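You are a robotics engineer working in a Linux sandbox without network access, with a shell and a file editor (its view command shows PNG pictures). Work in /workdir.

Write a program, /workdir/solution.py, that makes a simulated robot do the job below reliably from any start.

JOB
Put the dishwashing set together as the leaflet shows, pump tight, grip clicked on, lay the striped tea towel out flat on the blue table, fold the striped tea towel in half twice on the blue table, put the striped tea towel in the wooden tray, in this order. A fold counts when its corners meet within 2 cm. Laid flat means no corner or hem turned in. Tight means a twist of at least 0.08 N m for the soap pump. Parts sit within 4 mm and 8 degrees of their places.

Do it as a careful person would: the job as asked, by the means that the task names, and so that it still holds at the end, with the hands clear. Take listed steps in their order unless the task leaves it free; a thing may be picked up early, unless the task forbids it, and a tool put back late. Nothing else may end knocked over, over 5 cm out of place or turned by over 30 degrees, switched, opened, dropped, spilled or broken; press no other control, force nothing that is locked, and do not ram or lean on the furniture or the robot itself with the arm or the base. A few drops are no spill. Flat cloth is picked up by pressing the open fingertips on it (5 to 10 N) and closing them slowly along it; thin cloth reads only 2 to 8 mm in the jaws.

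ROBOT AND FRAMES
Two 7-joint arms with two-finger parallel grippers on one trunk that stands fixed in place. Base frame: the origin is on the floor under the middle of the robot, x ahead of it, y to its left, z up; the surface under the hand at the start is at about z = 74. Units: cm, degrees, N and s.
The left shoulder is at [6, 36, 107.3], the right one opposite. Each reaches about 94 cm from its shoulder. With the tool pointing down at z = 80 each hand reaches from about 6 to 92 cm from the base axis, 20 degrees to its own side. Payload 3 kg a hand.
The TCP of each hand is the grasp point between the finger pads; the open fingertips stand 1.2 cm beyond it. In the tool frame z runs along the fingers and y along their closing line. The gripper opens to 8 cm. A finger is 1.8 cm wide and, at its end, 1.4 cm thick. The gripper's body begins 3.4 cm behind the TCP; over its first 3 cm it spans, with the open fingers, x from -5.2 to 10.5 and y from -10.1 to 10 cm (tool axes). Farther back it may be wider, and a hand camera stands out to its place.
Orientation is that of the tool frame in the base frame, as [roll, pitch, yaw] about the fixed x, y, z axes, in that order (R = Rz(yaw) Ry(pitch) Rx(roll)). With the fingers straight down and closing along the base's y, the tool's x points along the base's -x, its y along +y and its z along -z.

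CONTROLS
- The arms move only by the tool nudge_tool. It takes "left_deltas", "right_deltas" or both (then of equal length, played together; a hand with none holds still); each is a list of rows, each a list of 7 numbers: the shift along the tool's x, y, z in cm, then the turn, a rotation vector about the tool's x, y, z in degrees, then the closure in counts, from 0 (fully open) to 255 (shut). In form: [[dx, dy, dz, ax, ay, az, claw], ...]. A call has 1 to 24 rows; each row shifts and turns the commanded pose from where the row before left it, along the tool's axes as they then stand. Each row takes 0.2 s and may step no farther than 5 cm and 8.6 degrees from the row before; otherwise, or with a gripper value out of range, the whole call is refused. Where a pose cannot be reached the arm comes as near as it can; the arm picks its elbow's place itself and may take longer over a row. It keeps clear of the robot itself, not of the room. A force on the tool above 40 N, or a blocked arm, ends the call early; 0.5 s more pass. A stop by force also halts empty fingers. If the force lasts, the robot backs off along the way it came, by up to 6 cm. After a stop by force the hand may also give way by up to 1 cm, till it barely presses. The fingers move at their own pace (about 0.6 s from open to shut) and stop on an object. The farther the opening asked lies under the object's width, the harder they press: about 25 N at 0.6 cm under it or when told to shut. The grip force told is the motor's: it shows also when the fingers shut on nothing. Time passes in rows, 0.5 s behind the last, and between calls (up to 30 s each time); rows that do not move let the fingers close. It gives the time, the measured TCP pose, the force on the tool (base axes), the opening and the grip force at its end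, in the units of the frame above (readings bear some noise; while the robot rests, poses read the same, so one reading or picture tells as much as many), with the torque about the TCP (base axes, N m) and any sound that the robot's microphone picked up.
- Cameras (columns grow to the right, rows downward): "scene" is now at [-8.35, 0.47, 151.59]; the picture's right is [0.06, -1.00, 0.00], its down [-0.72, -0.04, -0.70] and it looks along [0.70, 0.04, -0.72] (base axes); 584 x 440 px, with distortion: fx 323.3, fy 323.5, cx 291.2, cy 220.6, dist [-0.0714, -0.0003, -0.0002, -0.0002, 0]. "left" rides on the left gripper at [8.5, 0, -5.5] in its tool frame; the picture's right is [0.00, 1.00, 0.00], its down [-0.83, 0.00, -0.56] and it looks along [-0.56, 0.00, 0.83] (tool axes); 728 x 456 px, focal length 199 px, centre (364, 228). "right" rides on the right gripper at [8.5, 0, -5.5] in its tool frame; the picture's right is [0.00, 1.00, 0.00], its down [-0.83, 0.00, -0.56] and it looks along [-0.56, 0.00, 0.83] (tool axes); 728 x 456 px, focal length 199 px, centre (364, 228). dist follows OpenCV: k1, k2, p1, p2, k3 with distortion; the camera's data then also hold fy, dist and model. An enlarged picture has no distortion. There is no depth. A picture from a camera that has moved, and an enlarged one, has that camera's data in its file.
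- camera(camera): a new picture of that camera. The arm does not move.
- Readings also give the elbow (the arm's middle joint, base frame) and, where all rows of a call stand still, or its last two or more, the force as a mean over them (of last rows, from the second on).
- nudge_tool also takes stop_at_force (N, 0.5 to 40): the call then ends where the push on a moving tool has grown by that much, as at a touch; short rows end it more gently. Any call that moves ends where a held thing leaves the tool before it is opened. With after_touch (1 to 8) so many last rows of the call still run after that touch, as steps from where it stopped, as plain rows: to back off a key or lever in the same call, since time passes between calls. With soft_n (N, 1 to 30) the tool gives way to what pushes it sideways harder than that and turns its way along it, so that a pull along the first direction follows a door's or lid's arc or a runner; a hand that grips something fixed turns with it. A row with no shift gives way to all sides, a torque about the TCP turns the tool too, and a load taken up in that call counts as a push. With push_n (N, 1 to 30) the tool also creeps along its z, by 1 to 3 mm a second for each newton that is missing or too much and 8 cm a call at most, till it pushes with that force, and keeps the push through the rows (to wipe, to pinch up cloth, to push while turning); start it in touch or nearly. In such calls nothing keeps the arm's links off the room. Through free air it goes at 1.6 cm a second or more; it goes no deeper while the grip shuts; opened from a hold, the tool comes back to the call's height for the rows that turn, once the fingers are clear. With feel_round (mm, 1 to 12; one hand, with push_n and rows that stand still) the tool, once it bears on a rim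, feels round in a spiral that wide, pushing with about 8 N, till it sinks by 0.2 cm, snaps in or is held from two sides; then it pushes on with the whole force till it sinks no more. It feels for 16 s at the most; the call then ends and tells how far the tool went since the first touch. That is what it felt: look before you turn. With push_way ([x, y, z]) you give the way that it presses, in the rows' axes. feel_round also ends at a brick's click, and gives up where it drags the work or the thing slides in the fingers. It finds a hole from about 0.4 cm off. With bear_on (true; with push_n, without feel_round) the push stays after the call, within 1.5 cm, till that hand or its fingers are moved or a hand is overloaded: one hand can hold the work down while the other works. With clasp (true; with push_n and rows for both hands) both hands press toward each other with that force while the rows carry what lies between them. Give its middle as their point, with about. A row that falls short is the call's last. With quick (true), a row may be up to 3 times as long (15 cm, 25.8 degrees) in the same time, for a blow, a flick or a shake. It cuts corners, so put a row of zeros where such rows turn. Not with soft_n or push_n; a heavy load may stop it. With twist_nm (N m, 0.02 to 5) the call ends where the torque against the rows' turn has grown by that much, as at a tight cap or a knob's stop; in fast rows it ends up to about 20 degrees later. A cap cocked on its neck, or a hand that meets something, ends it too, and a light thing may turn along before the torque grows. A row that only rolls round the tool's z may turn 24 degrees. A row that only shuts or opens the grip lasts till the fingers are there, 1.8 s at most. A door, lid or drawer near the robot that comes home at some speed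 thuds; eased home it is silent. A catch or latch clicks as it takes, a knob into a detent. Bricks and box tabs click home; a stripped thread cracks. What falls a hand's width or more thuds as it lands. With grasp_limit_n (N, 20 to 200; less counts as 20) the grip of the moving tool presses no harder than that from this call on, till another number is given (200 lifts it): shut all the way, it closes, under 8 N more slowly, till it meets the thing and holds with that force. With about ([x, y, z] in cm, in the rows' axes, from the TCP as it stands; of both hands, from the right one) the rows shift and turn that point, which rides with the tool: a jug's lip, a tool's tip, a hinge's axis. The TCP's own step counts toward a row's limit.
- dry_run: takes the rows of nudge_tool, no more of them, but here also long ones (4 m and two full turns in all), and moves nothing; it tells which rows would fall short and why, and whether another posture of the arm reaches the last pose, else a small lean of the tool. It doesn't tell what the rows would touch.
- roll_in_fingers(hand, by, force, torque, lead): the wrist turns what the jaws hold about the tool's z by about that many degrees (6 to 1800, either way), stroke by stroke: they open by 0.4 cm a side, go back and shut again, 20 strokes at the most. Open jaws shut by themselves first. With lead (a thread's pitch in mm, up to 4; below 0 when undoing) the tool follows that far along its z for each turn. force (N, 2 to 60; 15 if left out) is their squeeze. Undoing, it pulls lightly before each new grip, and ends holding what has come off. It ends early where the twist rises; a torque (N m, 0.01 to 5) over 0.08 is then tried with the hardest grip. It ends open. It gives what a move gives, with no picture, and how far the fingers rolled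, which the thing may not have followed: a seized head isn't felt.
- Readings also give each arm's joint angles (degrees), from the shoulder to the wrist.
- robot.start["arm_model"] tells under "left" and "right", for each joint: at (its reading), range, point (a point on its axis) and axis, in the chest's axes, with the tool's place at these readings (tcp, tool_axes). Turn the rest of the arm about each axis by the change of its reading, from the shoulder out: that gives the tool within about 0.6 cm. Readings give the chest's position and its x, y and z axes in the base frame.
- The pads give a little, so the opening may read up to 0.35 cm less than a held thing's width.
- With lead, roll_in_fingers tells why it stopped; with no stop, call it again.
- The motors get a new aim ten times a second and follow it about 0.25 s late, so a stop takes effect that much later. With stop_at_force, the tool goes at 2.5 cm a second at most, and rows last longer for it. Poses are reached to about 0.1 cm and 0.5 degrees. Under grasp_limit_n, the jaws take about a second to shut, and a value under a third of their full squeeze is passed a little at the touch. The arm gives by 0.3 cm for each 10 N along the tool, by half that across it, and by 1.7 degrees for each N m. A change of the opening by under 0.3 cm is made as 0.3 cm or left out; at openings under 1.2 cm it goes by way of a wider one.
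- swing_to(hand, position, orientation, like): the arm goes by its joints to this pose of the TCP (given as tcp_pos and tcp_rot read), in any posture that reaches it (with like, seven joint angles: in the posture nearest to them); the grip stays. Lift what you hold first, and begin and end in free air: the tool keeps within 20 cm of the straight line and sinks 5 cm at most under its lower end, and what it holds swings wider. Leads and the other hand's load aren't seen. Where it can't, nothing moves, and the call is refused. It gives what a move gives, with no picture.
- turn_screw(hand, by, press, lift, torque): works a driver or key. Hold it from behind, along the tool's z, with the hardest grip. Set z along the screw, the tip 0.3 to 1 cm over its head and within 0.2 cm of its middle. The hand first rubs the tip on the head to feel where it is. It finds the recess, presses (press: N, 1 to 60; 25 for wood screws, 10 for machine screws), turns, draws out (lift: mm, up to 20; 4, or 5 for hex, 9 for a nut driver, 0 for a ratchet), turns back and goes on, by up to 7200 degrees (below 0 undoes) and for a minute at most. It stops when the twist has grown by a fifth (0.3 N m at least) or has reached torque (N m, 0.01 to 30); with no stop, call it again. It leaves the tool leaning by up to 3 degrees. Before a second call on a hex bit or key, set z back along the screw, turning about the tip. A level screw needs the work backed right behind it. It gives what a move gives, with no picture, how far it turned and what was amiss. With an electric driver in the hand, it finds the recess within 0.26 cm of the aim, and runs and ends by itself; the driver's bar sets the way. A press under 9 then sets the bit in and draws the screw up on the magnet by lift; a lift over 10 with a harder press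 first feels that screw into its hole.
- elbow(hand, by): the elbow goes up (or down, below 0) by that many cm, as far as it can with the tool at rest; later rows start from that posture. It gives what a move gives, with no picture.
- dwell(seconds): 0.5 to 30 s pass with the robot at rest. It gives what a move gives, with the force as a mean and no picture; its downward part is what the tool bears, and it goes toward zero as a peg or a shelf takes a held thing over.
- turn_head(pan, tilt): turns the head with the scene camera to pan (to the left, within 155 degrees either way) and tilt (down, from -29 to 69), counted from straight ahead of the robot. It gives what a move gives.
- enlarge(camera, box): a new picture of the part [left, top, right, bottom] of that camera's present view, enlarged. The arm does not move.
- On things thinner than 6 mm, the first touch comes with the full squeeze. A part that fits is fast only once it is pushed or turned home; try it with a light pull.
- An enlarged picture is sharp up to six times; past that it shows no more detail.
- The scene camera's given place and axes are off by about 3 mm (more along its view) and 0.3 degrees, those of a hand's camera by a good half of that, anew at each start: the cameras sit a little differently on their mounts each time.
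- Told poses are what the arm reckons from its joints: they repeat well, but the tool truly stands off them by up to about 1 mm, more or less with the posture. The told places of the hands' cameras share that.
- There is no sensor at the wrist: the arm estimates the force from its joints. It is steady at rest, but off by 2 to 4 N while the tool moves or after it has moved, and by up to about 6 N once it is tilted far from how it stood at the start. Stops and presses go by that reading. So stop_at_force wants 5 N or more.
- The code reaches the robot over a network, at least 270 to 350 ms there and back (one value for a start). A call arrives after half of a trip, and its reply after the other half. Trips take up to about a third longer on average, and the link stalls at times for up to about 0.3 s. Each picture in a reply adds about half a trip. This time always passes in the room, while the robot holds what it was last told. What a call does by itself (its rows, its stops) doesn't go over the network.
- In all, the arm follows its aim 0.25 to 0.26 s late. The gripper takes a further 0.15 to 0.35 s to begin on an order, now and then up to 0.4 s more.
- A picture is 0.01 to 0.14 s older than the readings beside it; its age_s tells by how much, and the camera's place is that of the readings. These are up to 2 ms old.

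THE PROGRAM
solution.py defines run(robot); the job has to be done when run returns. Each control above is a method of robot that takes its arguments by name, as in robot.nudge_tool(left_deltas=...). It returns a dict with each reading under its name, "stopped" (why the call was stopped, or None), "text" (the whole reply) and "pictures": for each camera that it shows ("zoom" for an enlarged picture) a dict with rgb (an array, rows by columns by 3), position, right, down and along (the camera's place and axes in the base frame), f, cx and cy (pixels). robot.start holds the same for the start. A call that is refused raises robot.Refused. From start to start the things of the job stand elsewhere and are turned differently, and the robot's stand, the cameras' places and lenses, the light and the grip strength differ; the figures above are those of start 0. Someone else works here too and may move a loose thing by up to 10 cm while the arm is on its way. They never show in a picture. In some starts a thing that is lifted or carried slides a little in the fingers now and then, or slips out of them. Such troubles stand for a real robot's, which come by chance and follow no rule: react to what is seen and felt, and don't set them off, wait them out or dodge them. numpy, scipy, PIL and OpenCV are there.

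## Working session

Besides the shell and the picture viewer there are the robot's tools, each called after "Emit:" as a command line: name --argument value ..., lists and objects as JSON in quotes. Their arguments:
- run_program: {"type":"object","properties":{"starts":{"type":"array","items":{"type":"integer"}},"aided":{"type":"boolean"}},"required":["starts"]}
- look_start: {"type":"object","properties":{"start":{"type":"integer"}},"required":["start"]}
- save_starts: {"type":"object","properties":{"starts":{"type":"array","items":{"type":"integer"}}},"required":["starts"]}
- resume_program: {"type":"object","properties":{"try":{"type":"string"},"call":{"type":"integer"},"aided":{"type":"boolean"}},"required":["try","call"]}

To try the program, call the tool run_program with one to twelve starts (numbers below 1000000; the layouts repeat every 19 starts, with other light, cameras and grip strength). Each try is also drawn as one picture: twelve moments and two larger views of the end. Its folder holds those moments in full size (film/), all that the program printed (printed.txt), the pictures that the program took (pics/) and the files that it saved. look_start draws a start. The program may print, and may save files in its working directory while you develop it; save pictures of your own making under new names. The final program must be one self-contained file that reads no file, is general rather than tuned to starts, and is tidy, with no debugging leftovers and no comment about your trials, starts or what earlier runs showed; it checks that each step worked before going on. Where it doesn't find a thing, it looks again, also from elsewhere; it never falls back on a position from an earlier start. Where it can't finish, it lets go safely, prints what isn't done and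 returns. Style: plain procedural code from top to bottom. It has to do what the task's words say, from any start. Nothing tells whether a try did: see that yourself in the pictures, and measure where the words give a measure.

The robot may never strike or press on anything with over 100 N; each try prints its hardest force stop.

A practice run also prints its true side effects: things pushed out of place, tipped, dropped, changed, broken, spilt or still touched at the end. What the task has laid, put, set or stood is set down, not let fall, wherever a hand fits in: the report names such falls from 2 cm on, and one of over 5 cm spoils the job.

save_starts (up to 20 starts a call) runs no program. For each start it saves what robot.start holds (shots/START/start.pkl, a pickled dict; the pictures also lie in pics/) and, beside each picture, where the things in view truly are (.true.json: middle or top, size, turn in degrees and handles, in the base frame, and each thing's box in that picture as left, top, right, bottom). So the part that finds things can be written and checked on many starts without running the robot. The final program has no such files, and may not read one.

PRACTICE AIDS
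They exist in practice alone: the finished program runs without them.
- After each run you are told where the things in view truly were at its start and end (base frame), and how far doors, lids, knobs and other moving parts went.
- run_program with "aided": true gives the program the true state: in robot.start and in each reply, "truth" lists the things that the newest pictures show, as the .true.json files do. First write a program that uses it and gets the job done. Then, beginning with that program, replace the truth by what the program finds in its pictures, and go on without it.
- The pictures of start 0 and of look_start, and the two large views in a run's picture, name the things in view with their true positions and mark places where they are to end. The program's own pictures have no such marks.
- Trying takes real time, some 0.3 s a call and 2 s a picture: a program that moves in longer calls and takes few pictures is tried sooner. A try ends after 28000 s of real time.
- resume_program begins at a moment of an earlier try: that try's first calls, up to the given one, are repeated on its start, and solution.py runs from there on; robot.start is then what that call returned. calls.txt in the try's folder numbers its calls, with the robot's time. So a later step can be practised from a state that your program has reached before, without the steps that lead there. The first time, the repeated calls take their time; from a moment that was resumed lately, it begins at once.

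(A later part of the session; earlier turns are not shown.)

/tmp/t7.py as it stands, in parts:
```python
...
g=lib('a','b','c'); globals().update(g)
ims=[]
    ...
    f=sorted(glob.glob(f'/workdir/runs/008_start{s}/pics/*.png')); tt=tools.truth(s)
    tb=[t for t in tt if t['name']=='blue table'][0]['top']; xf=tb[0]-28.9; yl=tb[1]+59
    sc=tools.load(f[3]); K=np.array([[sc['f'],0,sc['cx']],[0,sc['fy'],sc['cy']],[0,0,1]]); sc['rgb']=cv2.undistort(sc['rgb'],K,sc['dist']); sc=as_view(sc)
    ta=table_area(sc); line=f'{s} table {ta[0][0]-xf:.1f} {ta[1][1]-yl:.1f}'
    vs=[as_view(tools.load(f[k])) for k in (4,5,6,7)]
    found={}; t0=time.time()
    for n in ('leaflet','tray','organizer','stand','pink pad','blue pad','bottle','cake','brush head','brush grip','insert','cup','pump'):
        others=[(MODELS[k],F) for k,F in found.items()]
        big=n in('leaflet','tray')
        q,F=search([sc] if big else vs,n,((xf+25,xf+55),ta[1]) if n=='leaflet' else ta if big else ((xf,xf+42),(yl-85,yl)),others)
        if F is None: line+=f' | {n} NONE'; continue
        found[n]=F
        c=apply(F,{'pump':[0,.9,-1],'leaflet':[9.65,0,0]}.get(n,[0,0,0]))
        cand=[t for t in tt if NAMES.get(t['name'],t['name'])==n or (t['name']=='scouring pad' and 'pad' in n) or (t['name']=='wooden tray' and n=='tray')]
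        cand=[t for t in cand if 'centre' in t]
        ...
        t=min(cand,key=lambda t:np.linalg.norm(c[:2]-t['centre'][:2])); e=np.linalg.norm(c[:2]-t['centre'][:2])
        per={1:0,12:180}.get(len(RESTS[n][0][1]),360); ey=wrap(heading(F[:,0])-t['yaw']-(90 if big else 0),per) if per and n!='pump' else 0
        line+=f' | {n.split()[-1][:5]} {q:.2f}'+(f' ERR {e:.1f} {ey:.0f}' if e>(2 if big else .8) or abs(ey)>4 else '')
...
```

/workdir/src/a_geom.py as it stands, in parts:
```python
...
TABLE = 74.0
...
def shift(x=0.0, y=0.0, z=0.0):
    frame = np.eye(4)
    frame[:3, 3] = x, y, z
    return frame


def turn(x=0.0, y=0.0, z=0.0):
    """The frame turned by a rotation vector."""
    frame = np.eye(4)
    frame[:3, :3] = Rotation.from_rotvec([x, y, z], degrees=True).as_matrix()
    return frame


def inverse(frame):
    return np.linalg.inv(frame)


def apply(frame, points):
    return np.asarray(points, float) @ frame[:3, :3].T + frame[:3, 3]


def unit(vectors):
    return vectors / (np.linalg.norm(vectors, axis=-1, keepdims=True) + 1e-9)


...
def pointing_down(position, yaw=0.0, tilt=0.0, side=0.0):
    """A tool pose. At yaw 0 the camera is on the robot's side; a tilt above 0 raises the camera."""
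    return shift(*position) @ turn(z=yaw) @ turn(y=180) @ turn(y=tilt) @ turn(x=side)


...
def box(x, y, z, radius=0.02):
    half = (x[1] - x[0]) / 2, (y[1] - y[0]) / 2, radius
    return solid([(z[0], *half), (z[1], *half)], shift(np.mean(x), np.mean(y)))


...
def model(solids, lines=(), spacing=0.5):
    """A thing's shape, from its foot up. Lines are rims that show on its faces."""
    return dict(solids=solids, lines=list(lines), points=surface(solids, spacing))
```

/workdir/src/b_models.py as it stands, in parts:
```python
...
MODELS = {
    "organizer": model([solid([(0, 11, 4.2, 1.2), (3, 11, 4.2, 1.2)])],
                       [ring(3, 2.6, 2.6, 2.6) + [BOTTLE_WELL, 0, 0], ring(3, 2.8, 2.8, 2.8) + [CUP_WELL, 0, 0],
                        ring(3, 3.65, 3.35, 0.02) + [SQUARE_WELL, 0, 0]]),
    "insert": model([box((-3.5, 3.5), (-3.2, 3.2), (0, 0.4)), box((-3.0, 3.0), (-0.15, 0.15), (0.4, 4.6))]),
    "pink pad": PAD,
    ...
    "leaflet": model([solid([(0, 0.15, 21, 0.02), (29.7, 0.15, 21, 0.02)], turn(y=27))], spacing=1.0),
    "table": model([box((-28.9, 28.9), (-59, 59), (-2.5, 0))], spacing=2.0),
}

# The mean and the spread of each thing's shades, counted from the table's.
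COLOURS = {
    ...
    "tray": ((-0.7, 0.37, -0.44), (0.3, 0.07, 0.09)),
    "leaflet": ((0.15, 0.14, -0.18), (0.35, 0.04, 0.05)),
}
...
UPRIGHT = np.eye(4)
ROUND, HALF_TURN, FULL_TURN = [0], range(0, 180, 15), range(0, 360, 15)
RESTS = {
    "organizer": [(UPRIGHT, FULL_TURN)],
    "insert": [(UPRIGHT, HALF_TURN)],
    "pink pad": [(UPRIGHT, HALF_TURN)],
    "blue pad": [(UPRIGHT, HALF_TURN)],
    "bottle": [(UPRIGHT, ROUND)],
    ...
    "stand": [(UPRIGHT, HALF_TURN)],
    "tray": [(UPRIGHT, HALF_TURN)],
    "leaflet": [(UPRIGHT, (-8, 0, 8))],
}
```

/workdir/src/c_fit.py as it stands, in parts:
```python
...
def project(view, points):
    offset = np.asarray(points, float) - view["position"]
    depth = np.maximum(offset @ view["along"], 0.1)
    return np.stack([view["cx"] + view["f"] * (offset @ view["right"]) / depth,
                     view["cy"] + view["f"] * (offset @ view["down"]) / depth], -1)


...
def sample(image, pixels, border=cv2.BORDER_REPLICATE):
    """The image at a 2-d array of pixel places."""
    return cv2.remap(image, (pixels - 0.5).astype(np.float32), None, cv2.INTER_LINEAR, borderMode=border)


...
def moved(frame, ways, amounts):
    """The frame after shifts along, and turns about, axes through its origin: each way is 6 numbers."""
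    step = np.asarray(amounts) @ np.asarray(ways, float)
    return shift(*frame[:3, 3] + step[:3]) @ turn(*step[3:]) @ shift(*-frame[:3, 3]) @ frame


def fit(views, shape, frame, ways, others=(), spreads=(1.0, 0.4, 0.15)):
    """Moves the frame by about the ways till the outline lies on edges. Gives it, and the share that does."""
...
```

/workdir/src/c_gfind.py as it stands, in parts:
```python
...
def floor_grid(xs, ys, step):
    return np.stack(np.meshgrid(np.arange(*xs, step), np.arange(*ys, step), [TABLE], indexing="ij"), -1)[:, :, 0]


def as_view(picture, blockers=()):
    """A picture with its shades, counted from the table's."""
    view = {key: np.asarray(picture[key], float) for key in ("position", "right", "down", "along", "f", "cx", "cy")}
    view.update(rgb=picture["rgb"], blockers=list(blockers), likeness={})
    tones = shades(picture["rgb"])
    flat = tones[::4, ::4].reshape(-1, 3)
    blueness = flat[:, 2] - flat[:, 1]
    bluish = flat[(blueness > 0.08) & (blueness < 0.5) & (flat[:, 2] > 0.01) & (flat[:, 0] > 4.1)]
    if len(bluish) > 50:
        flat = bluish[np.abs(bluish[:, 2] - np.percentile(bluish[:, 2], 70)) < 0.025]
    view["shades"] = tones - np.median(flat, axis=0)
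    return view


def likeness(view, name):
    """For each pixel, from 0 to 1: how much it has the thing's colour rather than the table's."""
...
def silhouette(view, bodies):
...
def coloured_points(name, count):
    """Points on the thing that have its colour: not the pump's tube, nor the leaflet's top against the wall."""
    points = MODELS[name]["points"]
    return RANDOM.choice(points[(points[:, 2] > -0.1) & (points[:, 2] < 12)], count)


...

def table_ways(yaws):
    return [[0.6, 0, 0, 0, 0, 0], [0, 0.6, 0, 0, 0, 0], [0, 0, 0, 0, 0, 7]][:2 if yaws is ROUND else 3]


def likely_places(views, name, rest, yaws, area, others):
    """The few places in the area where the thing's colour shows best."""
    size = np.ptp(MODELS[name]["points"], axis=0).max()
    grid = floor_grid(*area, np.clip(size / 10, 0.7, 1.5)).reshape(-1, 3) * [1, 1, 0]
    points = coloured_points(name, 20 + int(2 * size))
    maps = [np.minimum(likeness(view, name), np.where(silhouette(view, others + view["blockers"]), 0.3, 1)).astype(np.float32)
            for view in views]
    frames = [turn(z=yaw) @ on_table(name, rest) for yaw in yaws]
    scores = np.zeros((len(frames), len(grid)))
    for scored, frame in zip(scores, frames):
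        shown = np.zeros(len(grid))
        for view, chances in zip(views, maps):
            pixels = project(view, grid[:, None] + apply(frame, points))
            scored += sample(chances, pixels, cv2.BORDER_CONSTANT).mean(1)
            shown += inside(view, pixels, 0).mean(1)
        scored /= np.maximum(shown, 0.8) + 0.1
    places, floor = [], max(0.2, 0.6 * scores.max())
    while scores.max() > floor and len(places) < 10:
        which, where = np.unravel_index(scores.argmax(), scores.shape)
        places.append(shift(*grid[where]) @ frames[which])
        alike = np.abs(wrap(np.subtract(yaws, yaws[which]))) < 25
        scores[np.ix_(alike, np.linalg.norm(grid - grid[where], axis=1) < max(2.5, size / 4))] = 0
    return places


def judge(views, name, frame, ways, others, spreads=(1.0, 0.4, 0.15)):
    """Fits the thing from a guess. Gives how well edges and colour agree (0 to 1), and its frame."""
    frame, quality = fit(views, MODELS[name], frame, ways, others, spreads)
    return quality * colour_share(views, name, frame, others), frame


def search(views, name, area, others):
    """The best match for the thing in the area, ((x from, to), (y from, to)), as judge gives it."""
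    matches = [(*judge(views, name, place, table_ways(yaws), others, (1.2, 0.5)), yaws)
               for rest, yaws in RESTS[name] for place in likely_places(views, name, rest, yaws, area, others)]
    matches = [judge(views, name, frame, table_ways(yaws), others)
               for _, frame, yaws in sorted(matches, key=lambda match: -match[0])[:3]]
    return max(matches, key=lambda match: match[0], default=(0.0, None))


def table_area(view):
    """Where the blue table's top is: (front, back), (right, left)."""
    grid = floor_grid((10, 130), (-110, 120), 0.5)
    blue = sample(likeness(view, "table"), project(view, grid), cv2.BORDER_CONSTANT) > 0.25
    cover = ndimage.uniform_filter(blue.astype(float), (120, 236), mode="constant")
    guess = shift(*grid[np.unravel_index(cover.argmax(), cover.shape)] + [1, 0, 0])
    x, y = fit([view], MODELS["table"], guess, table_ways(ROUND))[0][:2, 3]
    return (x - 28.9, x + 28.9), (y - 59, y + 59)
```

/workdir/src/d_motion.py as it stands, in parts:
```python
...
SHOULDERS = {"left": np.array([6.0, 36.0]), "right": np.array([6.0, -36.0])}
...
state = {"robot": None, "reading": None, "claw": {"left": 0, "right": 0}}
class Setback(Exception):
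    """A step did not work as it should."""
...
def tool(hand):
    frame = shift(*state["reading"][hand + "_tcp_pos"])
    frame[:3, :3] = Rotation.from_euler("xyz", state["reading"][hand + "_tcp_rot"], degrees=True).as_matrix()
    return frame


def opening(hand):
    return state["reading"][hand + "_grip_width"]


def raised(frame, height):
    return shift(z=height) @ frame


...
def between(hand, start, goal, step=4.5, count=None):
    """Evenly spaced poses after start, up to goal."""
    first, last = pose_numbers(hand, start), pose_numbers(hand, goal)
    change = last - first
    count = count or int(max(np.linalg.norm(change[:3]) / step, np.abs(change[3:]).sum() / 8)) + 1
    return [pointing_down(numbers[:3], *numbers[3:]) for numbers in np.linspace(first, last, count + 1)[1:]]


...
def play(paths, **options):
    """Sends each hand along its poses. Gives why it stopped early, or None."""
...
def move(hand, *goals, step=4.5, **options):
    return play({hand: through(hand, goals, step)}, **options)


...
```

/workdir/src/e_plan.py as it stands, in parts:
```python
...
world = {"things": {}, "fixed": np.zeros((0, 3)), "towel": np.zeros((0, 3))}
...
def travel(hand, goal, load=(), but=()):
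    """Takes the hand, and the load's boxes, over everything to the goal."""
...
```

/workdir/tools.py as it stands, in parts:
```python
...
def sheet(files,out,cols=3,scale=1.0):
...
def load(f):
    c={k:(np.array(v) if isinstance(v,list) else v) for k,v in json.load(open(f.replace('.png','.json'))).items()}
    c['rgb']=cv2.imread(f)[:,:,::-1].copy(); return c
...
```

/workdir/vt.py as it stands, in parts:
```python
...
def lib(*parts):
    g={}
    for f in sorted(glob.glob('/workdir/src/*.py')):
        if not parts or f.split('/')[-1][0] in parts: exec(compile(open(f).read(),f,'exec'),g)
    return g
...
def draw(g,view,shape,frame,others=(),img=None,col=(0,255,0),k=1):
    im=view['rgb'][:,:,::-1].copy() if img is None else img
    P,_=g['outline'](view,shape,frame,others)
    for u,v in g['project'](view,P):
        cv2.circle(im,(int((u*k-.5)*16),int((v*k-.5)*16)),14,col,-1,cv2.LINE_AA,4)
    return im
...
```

View /workdir/v.png

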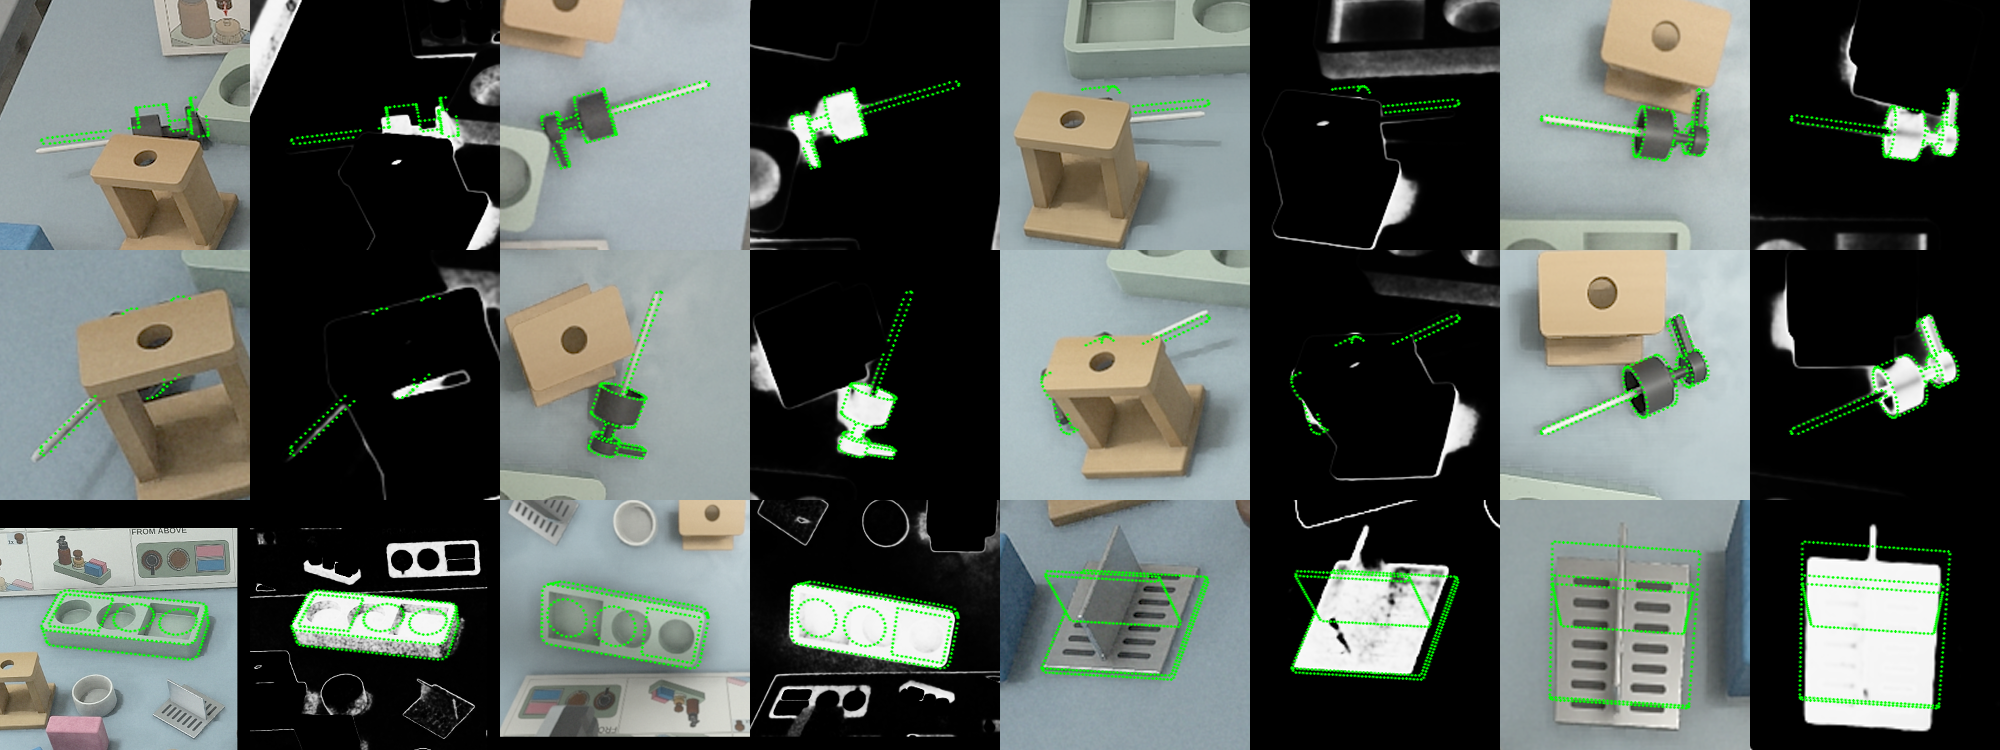

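```bash
cd /workdir && python - <<'EOF'
s=open('src/c_gfind.py').read()
i=s.index('    blueness = flat'); j=s.index('    return view\n')
s=s[:i]+'''    flat = flat[(flat[:, 2] - flat[:, 1] < 0.55) & (flat[:, 0] > min(4.0, np.median(flat[:, 0])))]
    blueness = flat[:, 2] - flat[:, 1]
    view["shades"] = tones - np.median(flat[np.abs(blueness - np.percentile(blueness, 92) + 0.02) < 0.04], axis=0)
'''+s[j:]
i=s.index('    maps = [np.min'); j=s.index('    frames = [turn')
s=s[:i]+'''    maps = []
    for view in views:
        chances = np.minimum(likeness(view, name), np.where(silhouette(view, others + view["blockers"]), 0.3, 1))
        window = int(3 * size * view["f"] / (view["position"][2] - TABLE))
        maps.append((chances * (1 - ndimage.uniform_filter(chances, window))).astype(np.float32))
'''+s[j:]
s=s.replace('max(0.2, 0.6 * scores.max())','max(0.15, 0.55 * scores.max())').replace('20 + int(2 * size)','30 + int(2 * size)')
i=s.index('    matches = [judge(views, name, frame'); j=s.index('def table_area')
s=s[:i]+'''    matches = sorted(matches, key=lambda match: -match[0])[:3]
    if matches and len(matches[0][2]) >= len(HALF_TURN):
        _, frame, yaws = matches[0]
        matches += [(0, moved(frame, [[0, 0, 0, 0, 0, 1]], [yaw]), yaws) for yaw in (90, 180)]
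    matches = [judge(views, name, frame, table_ways(yaws), others) for _, frame, yaws in matches]
    return max(matches, key=lambda match: match[0], default=(0.0, None))


'''+s[j:]
open('src/c_gfind.py','w').write(s)
s=open('/tmp/t7.py').read()
s=s.replace("for k in (4,5,6,7)","for k in (6,7)").replace("search([sc] if big else vs","search([sc] if n=='tray' else vs")
s=s.replace("    vs=[","    ims.append(draw(g,sc,MODELS['table'],shift(np.mean(ta[0]),np.mean(ta[1]),74)))\n    vs=[")
s=s.replace("        found[n]=F\n","        found[n]=F\n        if big: draw(g,sc,MODELS[n],F,img=ims[-1],col=(0,0,255))\n")+"cv2.imwrite('/tmp/v%s.png'%sys.argv[1],np.vstack([i[80:330] for i in ims]))\n"
open('/tmp/t7.py','w').write(s)
EOF
export OMP_NUM_THREADS=1 OPENBLAS_NUM_THREADS=1; (python /tmp/t7.py 1 2 3 4 5 > /tmp/o1 2>&1 &  python /tmp/t7.py 9 14 15 17 18 > /tmp/o2 2>&1; wait); cat /tmp/o1 /tmp/o2; rm -f v.png; python -c "
import tools; tools.sheet(['/tmp/v1.png','/tmp/v9.png'],'v.png',2)"
```

```text
1 table -1.5 0.6 | leafl 0.51 | tray 0.66 | organ 0.45 ERR 1.3 -180 | stand 0.71 | pad 0.70 | pad 0.75 | bottl 0.50 | cake 0.72 | head 0.61 | grip 0.52 | inser 0.61 | cup 0.66 | pump 0.52 14
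2 table -0.7 -0.6 | leafl 0.50 | tray 0.69 | organ 0.53 | stand 0.72 | pad 0.71 | pad 0.56 | bottl 0.56 | cake 0.64 | head 0.55 | grip 0.48 | inser 0.54 | cup 0.54 | pump 0.37 ERR 74.5 0 14
3 table -1.3 -0.3 | leaflet 0.48 ? | tray 0.68 | organ 0.68 | stand 0.73 | pad 0.85 | pad 0.83 | bottl 0.56 | cake 0.87 | head 0.75 | grip 0.62 | inser 0.67 | cup 0.69 | pump 0.38 ERR 63.5 0 14
4 table -1.0 -2.1 | leaflet 0.22 ? | tray 0.72 | organ 0.49 | stand 0.35 | pad 0.79 | pad 0.83 | bottl 0.44 | cake 0.52 | head 0.72 | grip 0.70 | inser 0.50 | cup 0.58 | pump 0.56 13
5 table -0.8 -1.1 | leafl 0.37 ERR 15.5 -1 | tray 0.72 ? | organ 0.66 | stand 0.46 | pad 0.88 | pad 0.81 | bottl 0.52 | cake 0.87 | head 0.76 | grip 0.67 | inser 0.62 | cup 0.60 | pump 0.20 ERR 28.9 0 14
9 table -1.8 1.2 | leaflet 0.55 ? | tray 0.65 ? | organ 0.62 | stand 0.77 | pad 0.86 | pad 0.78 | bottl 0.55 | cake 0.86 | head 0.76 | grip 0.70 | inser 0.75 | cup 0.73 | pump 0.47 ERR 46.6 0 15
14 table -0.6 -1.6 | leafl 0.44 ERR 3.7 0 | tray 0.72 | organ 0.56 | stand 0.69 | pad 0.80 | pad 0.78 | bottl 0.51 | cake 0.76 | head 0.70 | grip 0.53 | inser 0.56 | cup 0.60 | pump 0.52 14
15 table -1.2 -1.3 | leafl 0.36 ERR 13.3 0 | tray 0.69 | organ 0.54 | stand 0.74 | pad 0.84 | pad 0.78 | bottl 0.58 | cake 0.78 | head 0.64 | grip 0.59 | inser 0.59 | cup 0.60 | pump 0.53 13
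17 table -1.0 -1.4 | leafl 0.39 ERR 12.9 -1 | tray 0.69 | organ 0.66 | stand 0.82 | pad 0.84 | pad 0.75 | bottl 0.39 | cake 0.77 | head 0.74 | grip 0.62 | inser 0.65 | cup 0.57 | pump 0.57 14
18 table -1.2 1.0 | leaflet 0.42 ? | tray 0.66 | organ 0.53 | stand 0.75 | pad 0.82 | pad 0.79 | bottl 0.56 | cake 0.73 | head 0.62 | grip 0.66 | inser 0.61 | cup 0.70 | pump 0.43 14
```

View /workdir/v.png

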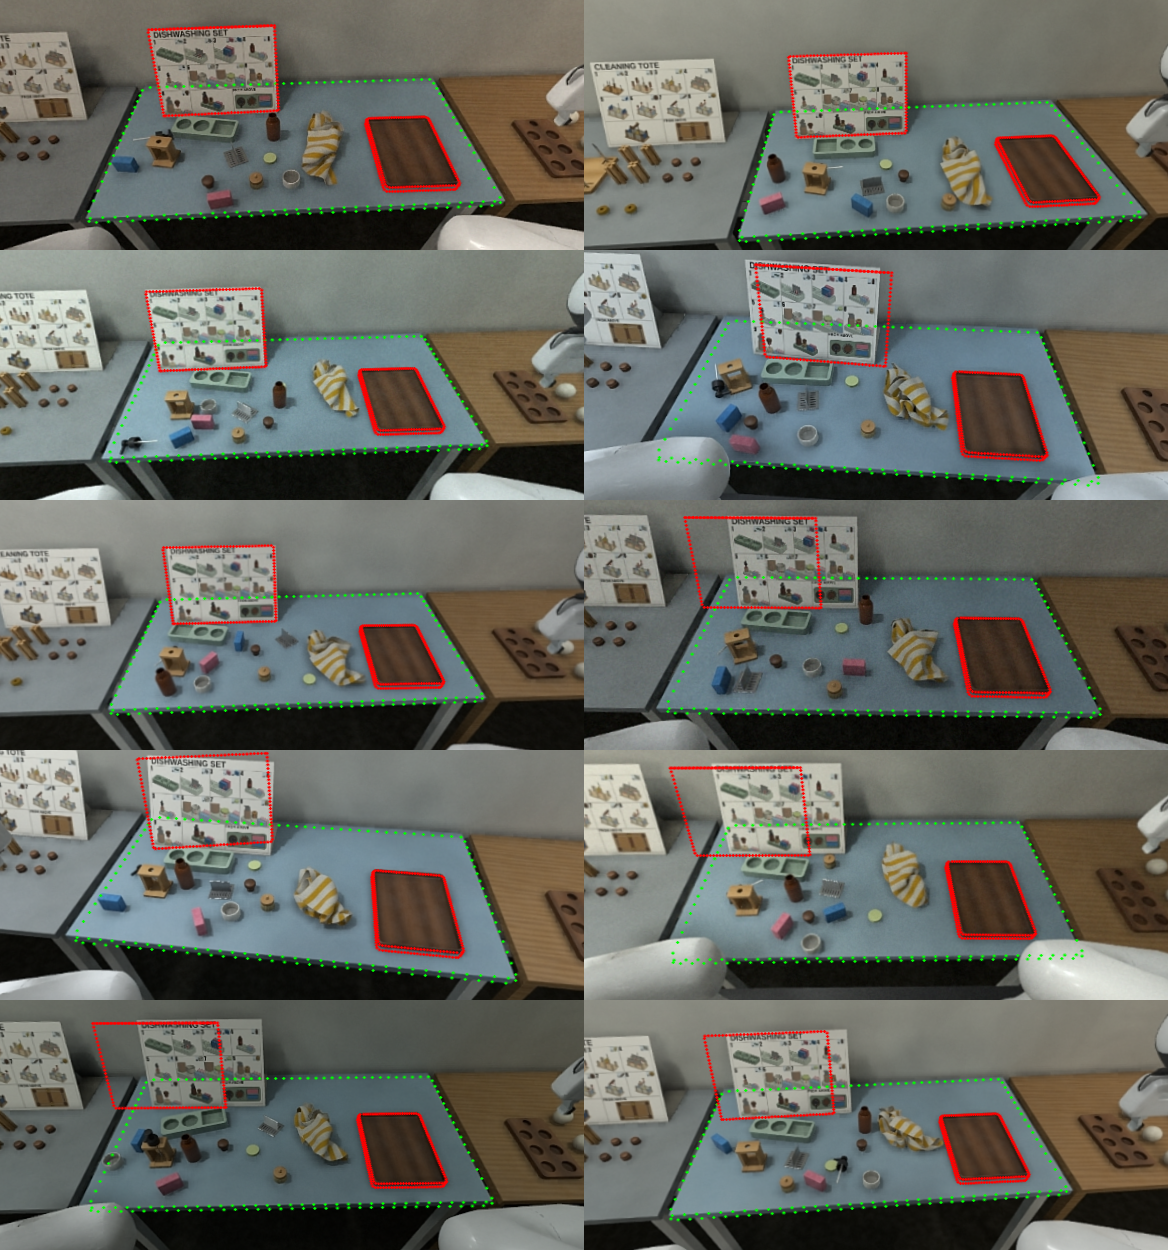

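```bash
cd /workdir && python - <<'EOF'
s=open('src/b_models.py').read()
s=s.replace('box((-28.9, 28.9), (-59, 59), (-2.5, 0))','box((-30, 30), (-60, 60), (-2.0, 0))')
s=s.replace('"organizer": [(UPRIGHT, FULL_TURN)]','"organizer": [(UPRIGHT, range(0, 360, 6))]').replace('"tray": [(UPRIGHT, HALF_TURN)]','"tray": [(UPRIGHT, range(0, 180, 6))]').replace('(-8, 0, 8)','range(-12, 13, 4)')
s=s.replace('"leaflet": ((0.15, 0.14, -0.18), (0.35, 0.04, 0.05))','"leaflet": ((0.0, 0.14, -0.2), (0.6, 0.08, 0.09))')
s=s.replace('''# The mean and the spread''','''
def hand_model(width):
    """What the hand's own camera sees of the hand, in the tool frame."""
    fingers = [box((-half, half), sorted([side * width / 2 - side * 0.1, side * (width / 2 + thickness)]), (back, front))
               for side in (-1, 1) for back, front, half, thickness in ((-0.7, 1.25, 1.0, 1.6), (-3.4, -0.7, 1.2, 2.6))]
    return model(fingers + [box((-1.9, 1.9), (-10, 10), (-5, -3.3))], spacing=2.0)


# The mean and the spread''')
open('src/b_models.py','w').write(s)
s=open('src/c_gfind.py').read()
s=s.replace('''def table_ways(yaws):
    return [[0.6, 0, 0, 0, 0, 0], [0, 0.6, 0, 0, 0, 0], [0, 0, 0, 0, 0, 7]][:2 if yaws is ROUND else 3]''','''def table_ways(yaws):
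    """The ways in which a thing's place on the table may differ from a guess."""
    slides = [[0.6, 0, 0, 0, 0, 0], [0, 0.6, 0, 0, 0, 0]]
    return slides if yaws is ROUND else slides + [[0, 0, 0, 0, 0, 0.4 * yaws.step]]''')
s=s.replace('others, (1.2, 0.5)), yaws)','others, (1.6, 0.7)), yaws)').replace('table_ways(yaws), others) for _, frame, yaws in matches]','table_ways(yaws), others, (1.6, 0.7, 0.2)) for _, frame, yaws in matches]')
s=s.replace('''    return (x - 28.9, x + 28.9), (y - 59, y + 59)''','''    return (x - 30, x + 30), (y - 60, y + 60)''').replace('(120, 236)','(122, 240)').replace('+ [1, 0, 0])','+ [0.5, 0, 0])')
open('src/c_gfind.py','w').write(s)
s=open('/tmp/t7.py').read()
s=s.replace("xf=tb[0]-28.9; yl=tb[1]+59","xf=tb[0]-29.9; yl=tb[1]+60").replace("as_view(tools.load(f[k])) for","hand_view(g,f[k]) for").replace("((xf+25,xf+55),ta[1])","((xf+25,xf+55),(ta[1][0]+20,ta[1][1]-20))")
s=s.replace("('leaflet','tray','organizer','stand','pink pad','blue pad','bottle',","('tray','organizer','stand','pink pad','blue pad','bottle','leaflet',").replace("[sc] if n=='tray' else","[sc] if big else").replace("{1:0,12:180}","{1:0,12:180,30:180}")
open('/tmp/t7.py','w').write(s)
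open('vt.py','a').write('''
def tool_of(c):
    A=np.c_[c['right'],c['down'],c['along']]@np.linalg.inv(np.array([[0,1,0],[-.827,0,-.562],[-.562,0,.827]]).T)
    U,_,V=np.linalg.svd(A); T=np.eye(4); T[:3,:3]=U@V; T[:3,3]=c['position']-T[:3,:3]@[8.5,0,-5.5]; return T
def hand_view(g,f,w=8):
    c=tools.load(f); return g['as_view'](c,[(g['hand_model'](w),tool_of(c))])
''')
EOF
export OMP_NUM_THREADS=1 OPENBLAS_NUM_THREADS=1; (python /tmp/t7.py 1 2 3 4 5 > /tmp/o1 2>&1 &  python /tmp/t7.py 9 14 15 17 18 > /tmp/o2 2>&1; wait); cat /tmp/o1 /tmp/o2
```

```text
1 table -0.6 0.0 | tray 0.66 | organ 0.52 | stand 0.70 | pad 0.72 | pad 0.75 | bottl 0.50 | leafl 0.22 | cake 0.71 | head 0.60 | grip 0.52 | inser 0.60 | cup 0.66 | pump 0.63 14
2 table 0.1 0.5 | tray 0.68 | organ 0.51 | stand 0.72 | pad 0.70 | pad 0.55 ERR 0.6 -7 | bottl 0.56 | leafl 0.25 | cake 0.61 | head 0.54 | grip 0.48 | inser 0.54 | cup 0.54 | pump 0.52 14
3 table -0.7 -0.7 | tray 0.69 | organ 0.67 | stand 0.73 | pad 0.85 | pad 0.83 | bottl 0.53 | leaflet 0.24 ? | cake 0.88 | head 0.76 | grip 0.62 | inser 0.66 | cup 0.69 | pump 0.45 15
4 table -0.2 -0.9 | tray 0.72 | organ 0.49 | stand 0.33 | pad 0.81 | pad 0.83 | bottl 0.44 | leaflet 0.21 ? | cake 0.50 | head 0.72 | grip 0.68 | inser 0.50 | cup 0.59 | pump 0.56 15
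5 table 0.1 -0.1 | tray 0.73 ? | organ 0.65 | stand 0.46 | pad 0.88 | pad 0.81 | bottl 0.51 | leafl 0.25 ERR 2.8 -3 | cake 0.87 | head 0.77 | grip 0.67 | inser 0.63 | cup 0.63 | pump 0.22 ERR 27.7 0 13
9 table -0.9 0.2 | tray 0.65 ? | organ 0.63 | stand 0.77 | pad 0.86 | pad 0.78 | bottl 0.54 | leaflet 0.22 ? | cake 0.86 | head 0.76 | grip 0.70 | inser 0.75 | cup 0.73 | pump 0.42 ERR 1.9 0 15
14 table 0.2 -0.5 | tray 0.72 | organ 0.56 | stand 0.67 | pad 0.80 | pad 0.78 | bottl 0.34 ERR 1.3 0 | leafl 0.16 ERR 51.2 2 | cake 0.74 | head 0.70 | grip 0.53 | inser 0.57 | cup 0.60 | pump 0.32 ERR 5.5 0 15
15 table -0.4 0.0 | tray 0.70 | organ 0.53 | stand 0.75 | pad 0.83 | pad 0.77 | bottl 0.58 | leafl 0.20 | cake 0.77 | head 0.65 | grip 0.60 | inser 0.59 | cup 0.60 | pump 0.53 14
17 table -0.1 0.3 | tray 0.70 | organ 0.65 | stand 0.82 | pad 0.84 | pad 0.76 | bottl 0.53 | leafl 0.18 ERR 76.3 -1 | cake 0.77 | head 0.74 | grip 0.62 | inser 0.65 | cup 0.60 | pump 0.56 15
18 table -0.3 0.1 | tray 0.67 | organ 0.52 | stand 0.73 | pad 0.82 | pad 0.78 | bottl 0.56 | leaflet 0.26 ? | cake 0.73 | head 0.61 | grip 0.65 | inser 0.61 | cup 0.70 | pump 0.47 12
```

```bash
cd /workdir && python - <<'EOF'
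s=open('src/b_models.py').read()
s=s.replace('    "leaflet": ((0.0, 0.14, -0.2), (0.6, 0.08, 0.09)),\n','').replace('    "leaflet": [(UPRIGHT, range(-12, 13, 4))],\n','')
open('src/b_models.py','w').write(s)
s=open('src/c_gfind.py').read()
s=s.replace('len(places) < 10','len(places) < min(6 + len(yaws), 30)')
s=s.replace('''    """Points on the thing that have its colour: not the pump's tube, nor the leaflet's top against the wall."""''','''    """Points on the thing that have its colour: all but the pump's tube, which hangs below its frame."""''').replace('points[(points[:, 2] > -0.1) & (points[:, 2] < 12)]','points[points[:, 2] > -0.1]')
s=s.replace("if matches and len(matches[0][2]) >= len(HALF_TURN):","if matches and matches[0][2] is not ROUND:")
s+='''def find_leaflet(view, area):
    """The leaflet's foot is where a stretch of its width hides the table, with blue before and beside it."""
    (_, back), (right, left) = area
    board = np.array([[0.51 * z, y, z] for y in np.arange(-25.5, 26) for z in (-2, -1, 1, 2, 4, 6)])
    signs = np.where((np.abs(board[:, 1]) < 21) & (board[:, 2] > 0), -1, 1)
    grid = floor_grid((back - 35, back - 10), (right + 20, left - 20), 0.5).reshape(-1, 3)
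    blue = sample(likeness(view, "table"), project(view, grid[:, None] + board))
    return fit([view], MODELS["leaflet"], shift(*grid[(blue @ signs).argmax()]), table_ways(range(0, 360, 6)))[0]


'''
open('src/c_gfind.py','w').write(s)
s=open('/tmp/t7.py').read()
s=s.replace("q,F=search(","q,F=(1,find_leaflet(sc,ta)) if n=='leaflet' else search(").replace("len(RESTS[n][0][1])","len(RESTS.get(n,RESTS['pump'])[0][1])")
open('/tmp/t7.py','w').write(s)
EOF
export OMP_NUM_THREADS=1 OPENBLAS_NUM_THREADS=1; (python /tmp/t7.py 1 2 3 4 5 > /tmp/o1 2>&1 &  python /tmp/t7.py 9 14 15 17 18 > /tmp/o2 2>&1; wait); cat /tmp/o1 /tmp/o2
```

```text
1 table -0.6 0.0 | tray 0.67 | organ 0.53 | stand 0.71 | pad 0.72 | pad 0.76 | bottl 0.50 | leafl 1.00 | cake 0.71 | head 0.62 | grip 0.52 | inser 0.61 | cup 0.66 | pump 0.61 18
2 table 0.1 0.5 | tray 0.69 | organ 0.51 | stand 0.73 | pad 0.70 | pad 0.55 ERR 0.5 -7 | bottl 0.55 | leafl 1.00 | cake 0.62 | head 0.54 | grip 0.49 | inser 0.54 | cup 0.54 | pump 0.53 18
3 table -0.6 -0.7 | tray 0.68 | organ 0.67 | stand 0.73 | pad 0.85 | pad 0.83 | bottl 0.54 | leaflet 1.00 ? | cake 0.87 | head 0.76 | grip 0.62 | inser 0.66 | cup 0.69 | pump 0.46 19
4 table -0.1 -0.9 | tray 0.72 | organ 0.37 ERR 1.6 0 | stand 0.32 | pad 0.81 | pad 0.84 | bottl 0.44 | leaflet 1.00 ? | cake 0.51 | head 0.72 | grip 0.69 | inser 0.50 | cup 0.59 | pump 0.55 18
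5 table 0.1 -0.2 | tray 0.72 ? | organ 0.42 ERR 2.7 -180 | stand 0.44 | pad 0.88 | pad 0.81 | bottl 0.50 | leafl 1.00 ERR 2.0 3 | cake 0.87 | head 0.78 | grip 0.68 | inser 0.62 | cup 0.60 | pump 0.25 ERR 22.3 0 18
9 table -0.9 0.2 | tray 0.65 ? | organ 0.64 | stand 0.77 | pad 0.85 | pad 0.78 | bottl 0.54 | leaflet 1.00 ? | cake 0.87 | head 0.76 | grip 0.69 | inser 0.75 | cup 0.73 | pump 0.55 18
14 table 0.2 -0.5 | tray 0.72 | organ 0.55 | stand 0.69 | pad 0.80 | pad 0.77 | bottl 0.50 | leafl 1.00 ERR 2.4 3 | cake 0.74 | head 0.71 | grip 0.51 | inser 0.56 | cup 0.60 | pump 0.54 19
15 table -0.4 0.1 | tray 0.70 | organ 0.54 | stand 0.74 | pad 0.84 | pad 0.78 | bottl 0.58 | leafl 1.00 | cake 0.78 | head 0.65 | grip 0.59 | inser 0.59 | cup 0.60 | pump 0.53 18
17 table -0.1 0.2 | tray 0.70 | organ 0.65 | stand 0.82 | pad 0.84 | pad 0.76 | bottl 0.53 | leafl 1.00 | cake 0.77 | head 0.75 | grip 0.62 | inser 0.66 | cup 0.60 | pump 0.55 18
18 table -0.4 0.1 | tray 0.67 | organ 0.51 | stand 0.74 | pad 0.82 | pad 0.78 | bottl 0.56 | leaflet 1.00 ? | cake 0.74 | head 0.62 | grip 0.65 | inser 0.61 | cup 0.70 | pump 0.48 19
```

```bash
cd /workdir && python - <<'EOF'
s=open('src/c_gfind.py').read()
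i=s.index('    matches = sorted(matches'); j=s.index('def table_area')
s=s[:i]+'''    if not matches:
        return 0.0, None
    _, frame, yaws = max(matches, key=lambda match: match[0])
    best = judge(views, name, frame, table_ways(yaws), others)
    length = unit(frame[:3, np.abs(frame[2, :3]).argmin()]) * np.ptp(MODELS[name]["points"], axis=0).max()
    for _ in range(2):
        guesses = [moved(best[1], [[*length, 0, 0, 0], [0, 0, 0, 0, 0, 1]], [along, yaw])
                   for along in (-0.1, 0, 0.1) for yaw in ((0,) if yaws is ROUND else (0, 90, 180))]
        best = max([best] + [judge(views, name, guess, table_ways(yaws), others, (1.4, 0.5, 0.2)) for guess in guesses],
                   key=lambda match: match[0])
    return best


'''+s[j:]
s=s.replace('''    length = unit(frame[:3, np.abs(frame[2, :3]).argmin()]) * np.ptp(MODELS[name]["points"], axis=0).max()
''','''    sizes = np.ptp(MODELS[name]["points"], axis=0)
    length = frame[:3, :3] @ np.where(sizes == sizes.max(), sizes, 0) * [1, 1, 0]
''')
open('src/c_gfind.py','w').write(s)
EOF
cat > src/f_look.py <<'EOF'
# ---------------------------------------------------------------- looking

PARTS = ["organizer", "stand", "pink pad", "blue pad", "bottle", "cake", "brush head", "brush grip", "insert", "cup", "pump"]
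PARKED = {"left": pointing_down([30, 62, 112]), "right": pointing_down([30, -58, 112])}
FOUND = 0.3
HAND_SHOWS_FROM_ROW = 386
lenses = {}


def learn_lenses():
    """Notes each camera's lens, and how it sits on its carrier."""
    for camera, picture in state["reading"]["pictures"].items():
        frame = shift(*picture["position"])
        frame[:3, :3] = np.transpose([picture["right"], picture["down"], picture["along"]])
        lenses[camera] = dict(mount=frame if camera == "scene" else inverse(tool(camera)) @ frame, error=np.zeros(3),
                              f=picture["f"], cx=picture["cx"], cy=picture["cy"], size=picture["rgb"].shape[1::-1])


def look(camera, centre=None, radius=None):
    """An enlarged view of a ball round the centre; without one, of all that the camera sees."""
    lens = lenses[camera]
    carrier = np.eye(4) if camera == "scene" else tool(camera)
    size = np.array(lens["size"])
    room = size if camera == "scene" else size * [1, HAND_SHOWS_FROM_ROW / size[1]]
    middle, half = room / 2, size / 2 * room[1] / size[1]
    if centre is not None:
        x, y, depth = apply(inverse(carrier @ lens["mount"]), centre)
        depth = max(depth, 2.0)
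        half = size / size[1] * np.clip(lens["f"] * radius * np.linalg.norm([x, y, depth]) / depth ** 2, size[1] / 12, half[1])
        middle = np.clip([lens["cx"] + lens["f"] * x / depth, lens["cy"] + lens["f"] * y / depth], half, room - half)
    picture = state["robot"].enlarge(camera=camera, box=[int(edge) for edge in np.r_[middle - half, middle + half]])
    view = as_view(picture["pictures"]["zoom"], [] if camera == "scene" else [(hand_model(opening(camera)), carrier)])
    view["position"] += carrier[:3, :3] @ lens["error"]
    return view


def middle_of(name, frame=None):
    points = MODELS[name]["points"]
    return apply(world["things"][name] if frame is None else frame, (points.min(0) + points.max(0)) / 2)


def radius_of(name):
    return np.linalg.norm(np.ptp(MODELS[name]["points"], axis=0)) / 2


def bodies(*but):
    return [(MODELS[name], frame) for name, frame in world["things"].items() if name not in but]


def park(*hands):
    for hand in hands:
        here = tool(hand)
        move(hand, raised(here, max(100 - here[2, 3], 0)), PARKED[hand])


def overhead(hand, x, y, height=30.0):
    """A pose from which the hand's camera looks straight down on the place, or as nearly as the arm reaches."""
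    offset = np.array([x + 7, y]) - SHOULDERS[hand]
    return pointing_down([*SHOULDERS[hand] + unit(offset) * min(np.linalg.norm(offset), 70), TABLE + height], tilt=17)


def look_down(hand, x, y, height=30.0):
    travel(hand, overhead(hand, x, y, height))
    return look(hand, [x, y, TABLE], 0.72 * (height + 8))


def find(views, name, area):
    """Searches the area for the thing and notes where it is. Gives whether it was found."""
    (front, back), (right, left) = world["table"]
    area = np.clip(area[0], front, back), np.clip(area[1], right, left)
    matches = [search(views, name, area, bodies(name))]
    if name == "pump" and "stand" in world["things"]:
        hanging = world["things"]["stand"] @ shift(z=8.5)
        matches += [judge(views, name, hanging @ turn(z=yaw), table_ways(FULL_TURN), bodies(name)) for yaw in FULL_TURN]
    score, frame = max(matches, key=lambda match: match[0])
    note("find", name, score, frame)
    if score > FOUND:
        world["things"][name] = frame
    return score > FOUND


def around(point, reach):
    return (point[0] - reach, point[0] + reach), (point[1] - reach, point[1] + reach)


def look_for(name):
    """Finds a thing that is not where it was: first round there, then all over the table."""
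    (front, back), (right, left) = world["table"]
    places = [(front + depth, left - width) for width in (20, 50, 75) for depth in (14, 30)]
    if name in world["things"]:
        x, y, _ = middle_of(name)
        places = [(x, y), (x - 6, y + 6)] + sorted(places, key=lambda place: np.hypot(place[0] - x, place[1] - y))
    for place in places:
        if find([look_down("left", *place, 26)], name, around(place, 22)):
            return
    raise Setback(f"the {name} was not found")


def calibrate():
    """Sees the organizer from three sides, which tells where it is and how far the left camera sits off its mount."""
    equations, seen, views = [np.c_[np.zeros((3, 2)), np.eye(3) / 20]], [np.zeros(3)], []
    for yaw in (-75, 0, 75):
        centre = middle_of("organizer")
        travel("left", pointing_down(centre + [0, 0, 18], yaw) @ shift(x=-2))
        views.append(look("left", centre, 12.5))
        ways = table_ways(range(0, 360, 6)) + [[0, 0, 0.3, 0, 0, 0]]
        score, frame = judge(views[-1:], "organizer", world["things"]["organizer"], ways, bodies("organizer"), (1.2, 0.6, 0.3, 0.1))
        if score < FOUND:
            return False
        equations.append(np.c_[np.eye(3)[:, :2], -tool("left")[:3, :3]])
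        seen.append(apply(frame, [0, 0, 3]) - [0, 0, TABLE + 3])
        views[-1]["axes"] = tool("left")[:3, :3]
    solution, misfit = np.linalg.lstsq(np.concatenate(equations), np.concatenate(seen), rcond=None)[:2]
    note("calibrate", solution, misfit)
    if misfit[0] > 0.2:
        return False
    lenses["left"]["error"] += solution[2:]
    for view in views:
        view["position"] += view["axes"] @ solution[2:]
    world["things"]["organizer"] = fit(views, MODELS["organizer"], frame @ shift(z=TABLE - frame[2, 3]), ways[:3], bodies("organizer"))[0]
    world["things"]["leaflet"] = fit(views, MODELS["leaflet"], world["things"]["leaflet"], ways[:3], bodies("leaflet"), (2, 1, 0.3))[0]
    return True


def survey():
    """Finds the table and everything on it."""
    learn_lenses()
    play({hand: between(hand, tool(hand), PARKED[hand], count=24) for hand in PARKED})
    scene = look("scene")
    world["table"] = (front, back), (right, left) = table_area(scene)
    world["things"]["leaflet"] = find_leaflet(scene, world["table"])
    find([scene], "tray", world["table"])
    views = [look_down("left", front + 19, left - width) for width in (22, 58)]
    world["towel"] = towel_heap(views[1])
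    missing = [name for name in PARTS if not find(views, name, ((front, front + 44), (left - 88, left)))]
    for name in missing:
        look_for(name)
    for _ in range(3):
        if calibrate():
            return
        look_for("organizer")
    raise Setback("the organizer could not be measured")


EOF
cat > src/f_atowel.py <<'EOF'
def towel_heap(view):
    """Points over the crumpled towel, for the hands to keep clear of."""
    grid = floor_grid(*world["table"], 1.0)
    yellow = sample(likeness(view, "yellow"), project(view, grid + [0, 0, 2]), cv2.BORDER_CONSTANT) > 0.5
    labels, count = ndimage.label(ndimage.binary_dilation(yellow, iterations=2))
    heap = labels == 1 + np.bincount(labels[yellow], minlength=count + 2)[1:].argmax()
    depth = ndimage.distance_transform_edt(heap)[heap]
    return np.concatenate([grid[heap] + np.outer(share * np.minimum(depth * 1.5, 7), [0, 0, 1]) for share in (0.5, 1)])


EOF
python - <<'EOF'
from vt import *
g=lib('a','b','c'); globals().update(g)
for s in (1,2,4,5,14):
    f=sorted(glob.glob(f'/workdir/runs/008_start{s}/pics/*.png'))
    for k in (5,7):
        v=as_view(tools.load(f[k])); c=v['shades'].reshape(-1,3); y=c[(c[:,2]<-.7)&(c[:,0]>-.8)&(c[:,1]<.5)]
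        print(s,k,len(y),np.percentile(y,[5,50,95],axis=0).T.round(2).tolist())
EOF
```

```text
1 5 8754 [[-0.67, -0.29, -0.07], [0.32, 0.37, 0.39], [-1.47, -1.1, -0.75]]
1 7 8605 [[-0.73, -0.41, -0.18], [0.31, 0.37, 0.39], [-1.5, -1.31, -0.77]]
2 5 8027 [[-0.58, -0.29, -0.11], [0.31, 0.37, 0.39], [-1.47, -1.14, -0.76]]
2 7 5894 [[-0.67, -0.4, -0.19], [0.31, 0.37, 0.39], [-1.46, -1.24, -0.76]]
4 5 7116 [[-0.68, -0.35, -0.13], [0.32, 0.38, 0.4], [-1.48, -1.13, -0.75]]
4 7 6459 [[-0.57, -0.35, -0.19], [0.29, 0.35, 0.38], [-1.44, -1.23, -0.75]]
5 5 6581 [[-0.51, -0.28, -0.11], [0.32, 0.37, 0.4], [-1.46, -1.08, -0.74]]
5 7 7088 [[-0.68, -0.39, -0.2], [0.3, 0.37, 0.39], [-1.47, -1.31, -0.77]]
14 5 8545 [[-0.71, -0.39, -0.21], [0.31, 0.37, 0.4], [-1.45, -1.13, -0.74]]
14 7 6339 [[-0.73, -0.4, -0.23], [0.31, 0.36, 0.39], [-1.4, -1.05, -0.73]]
```

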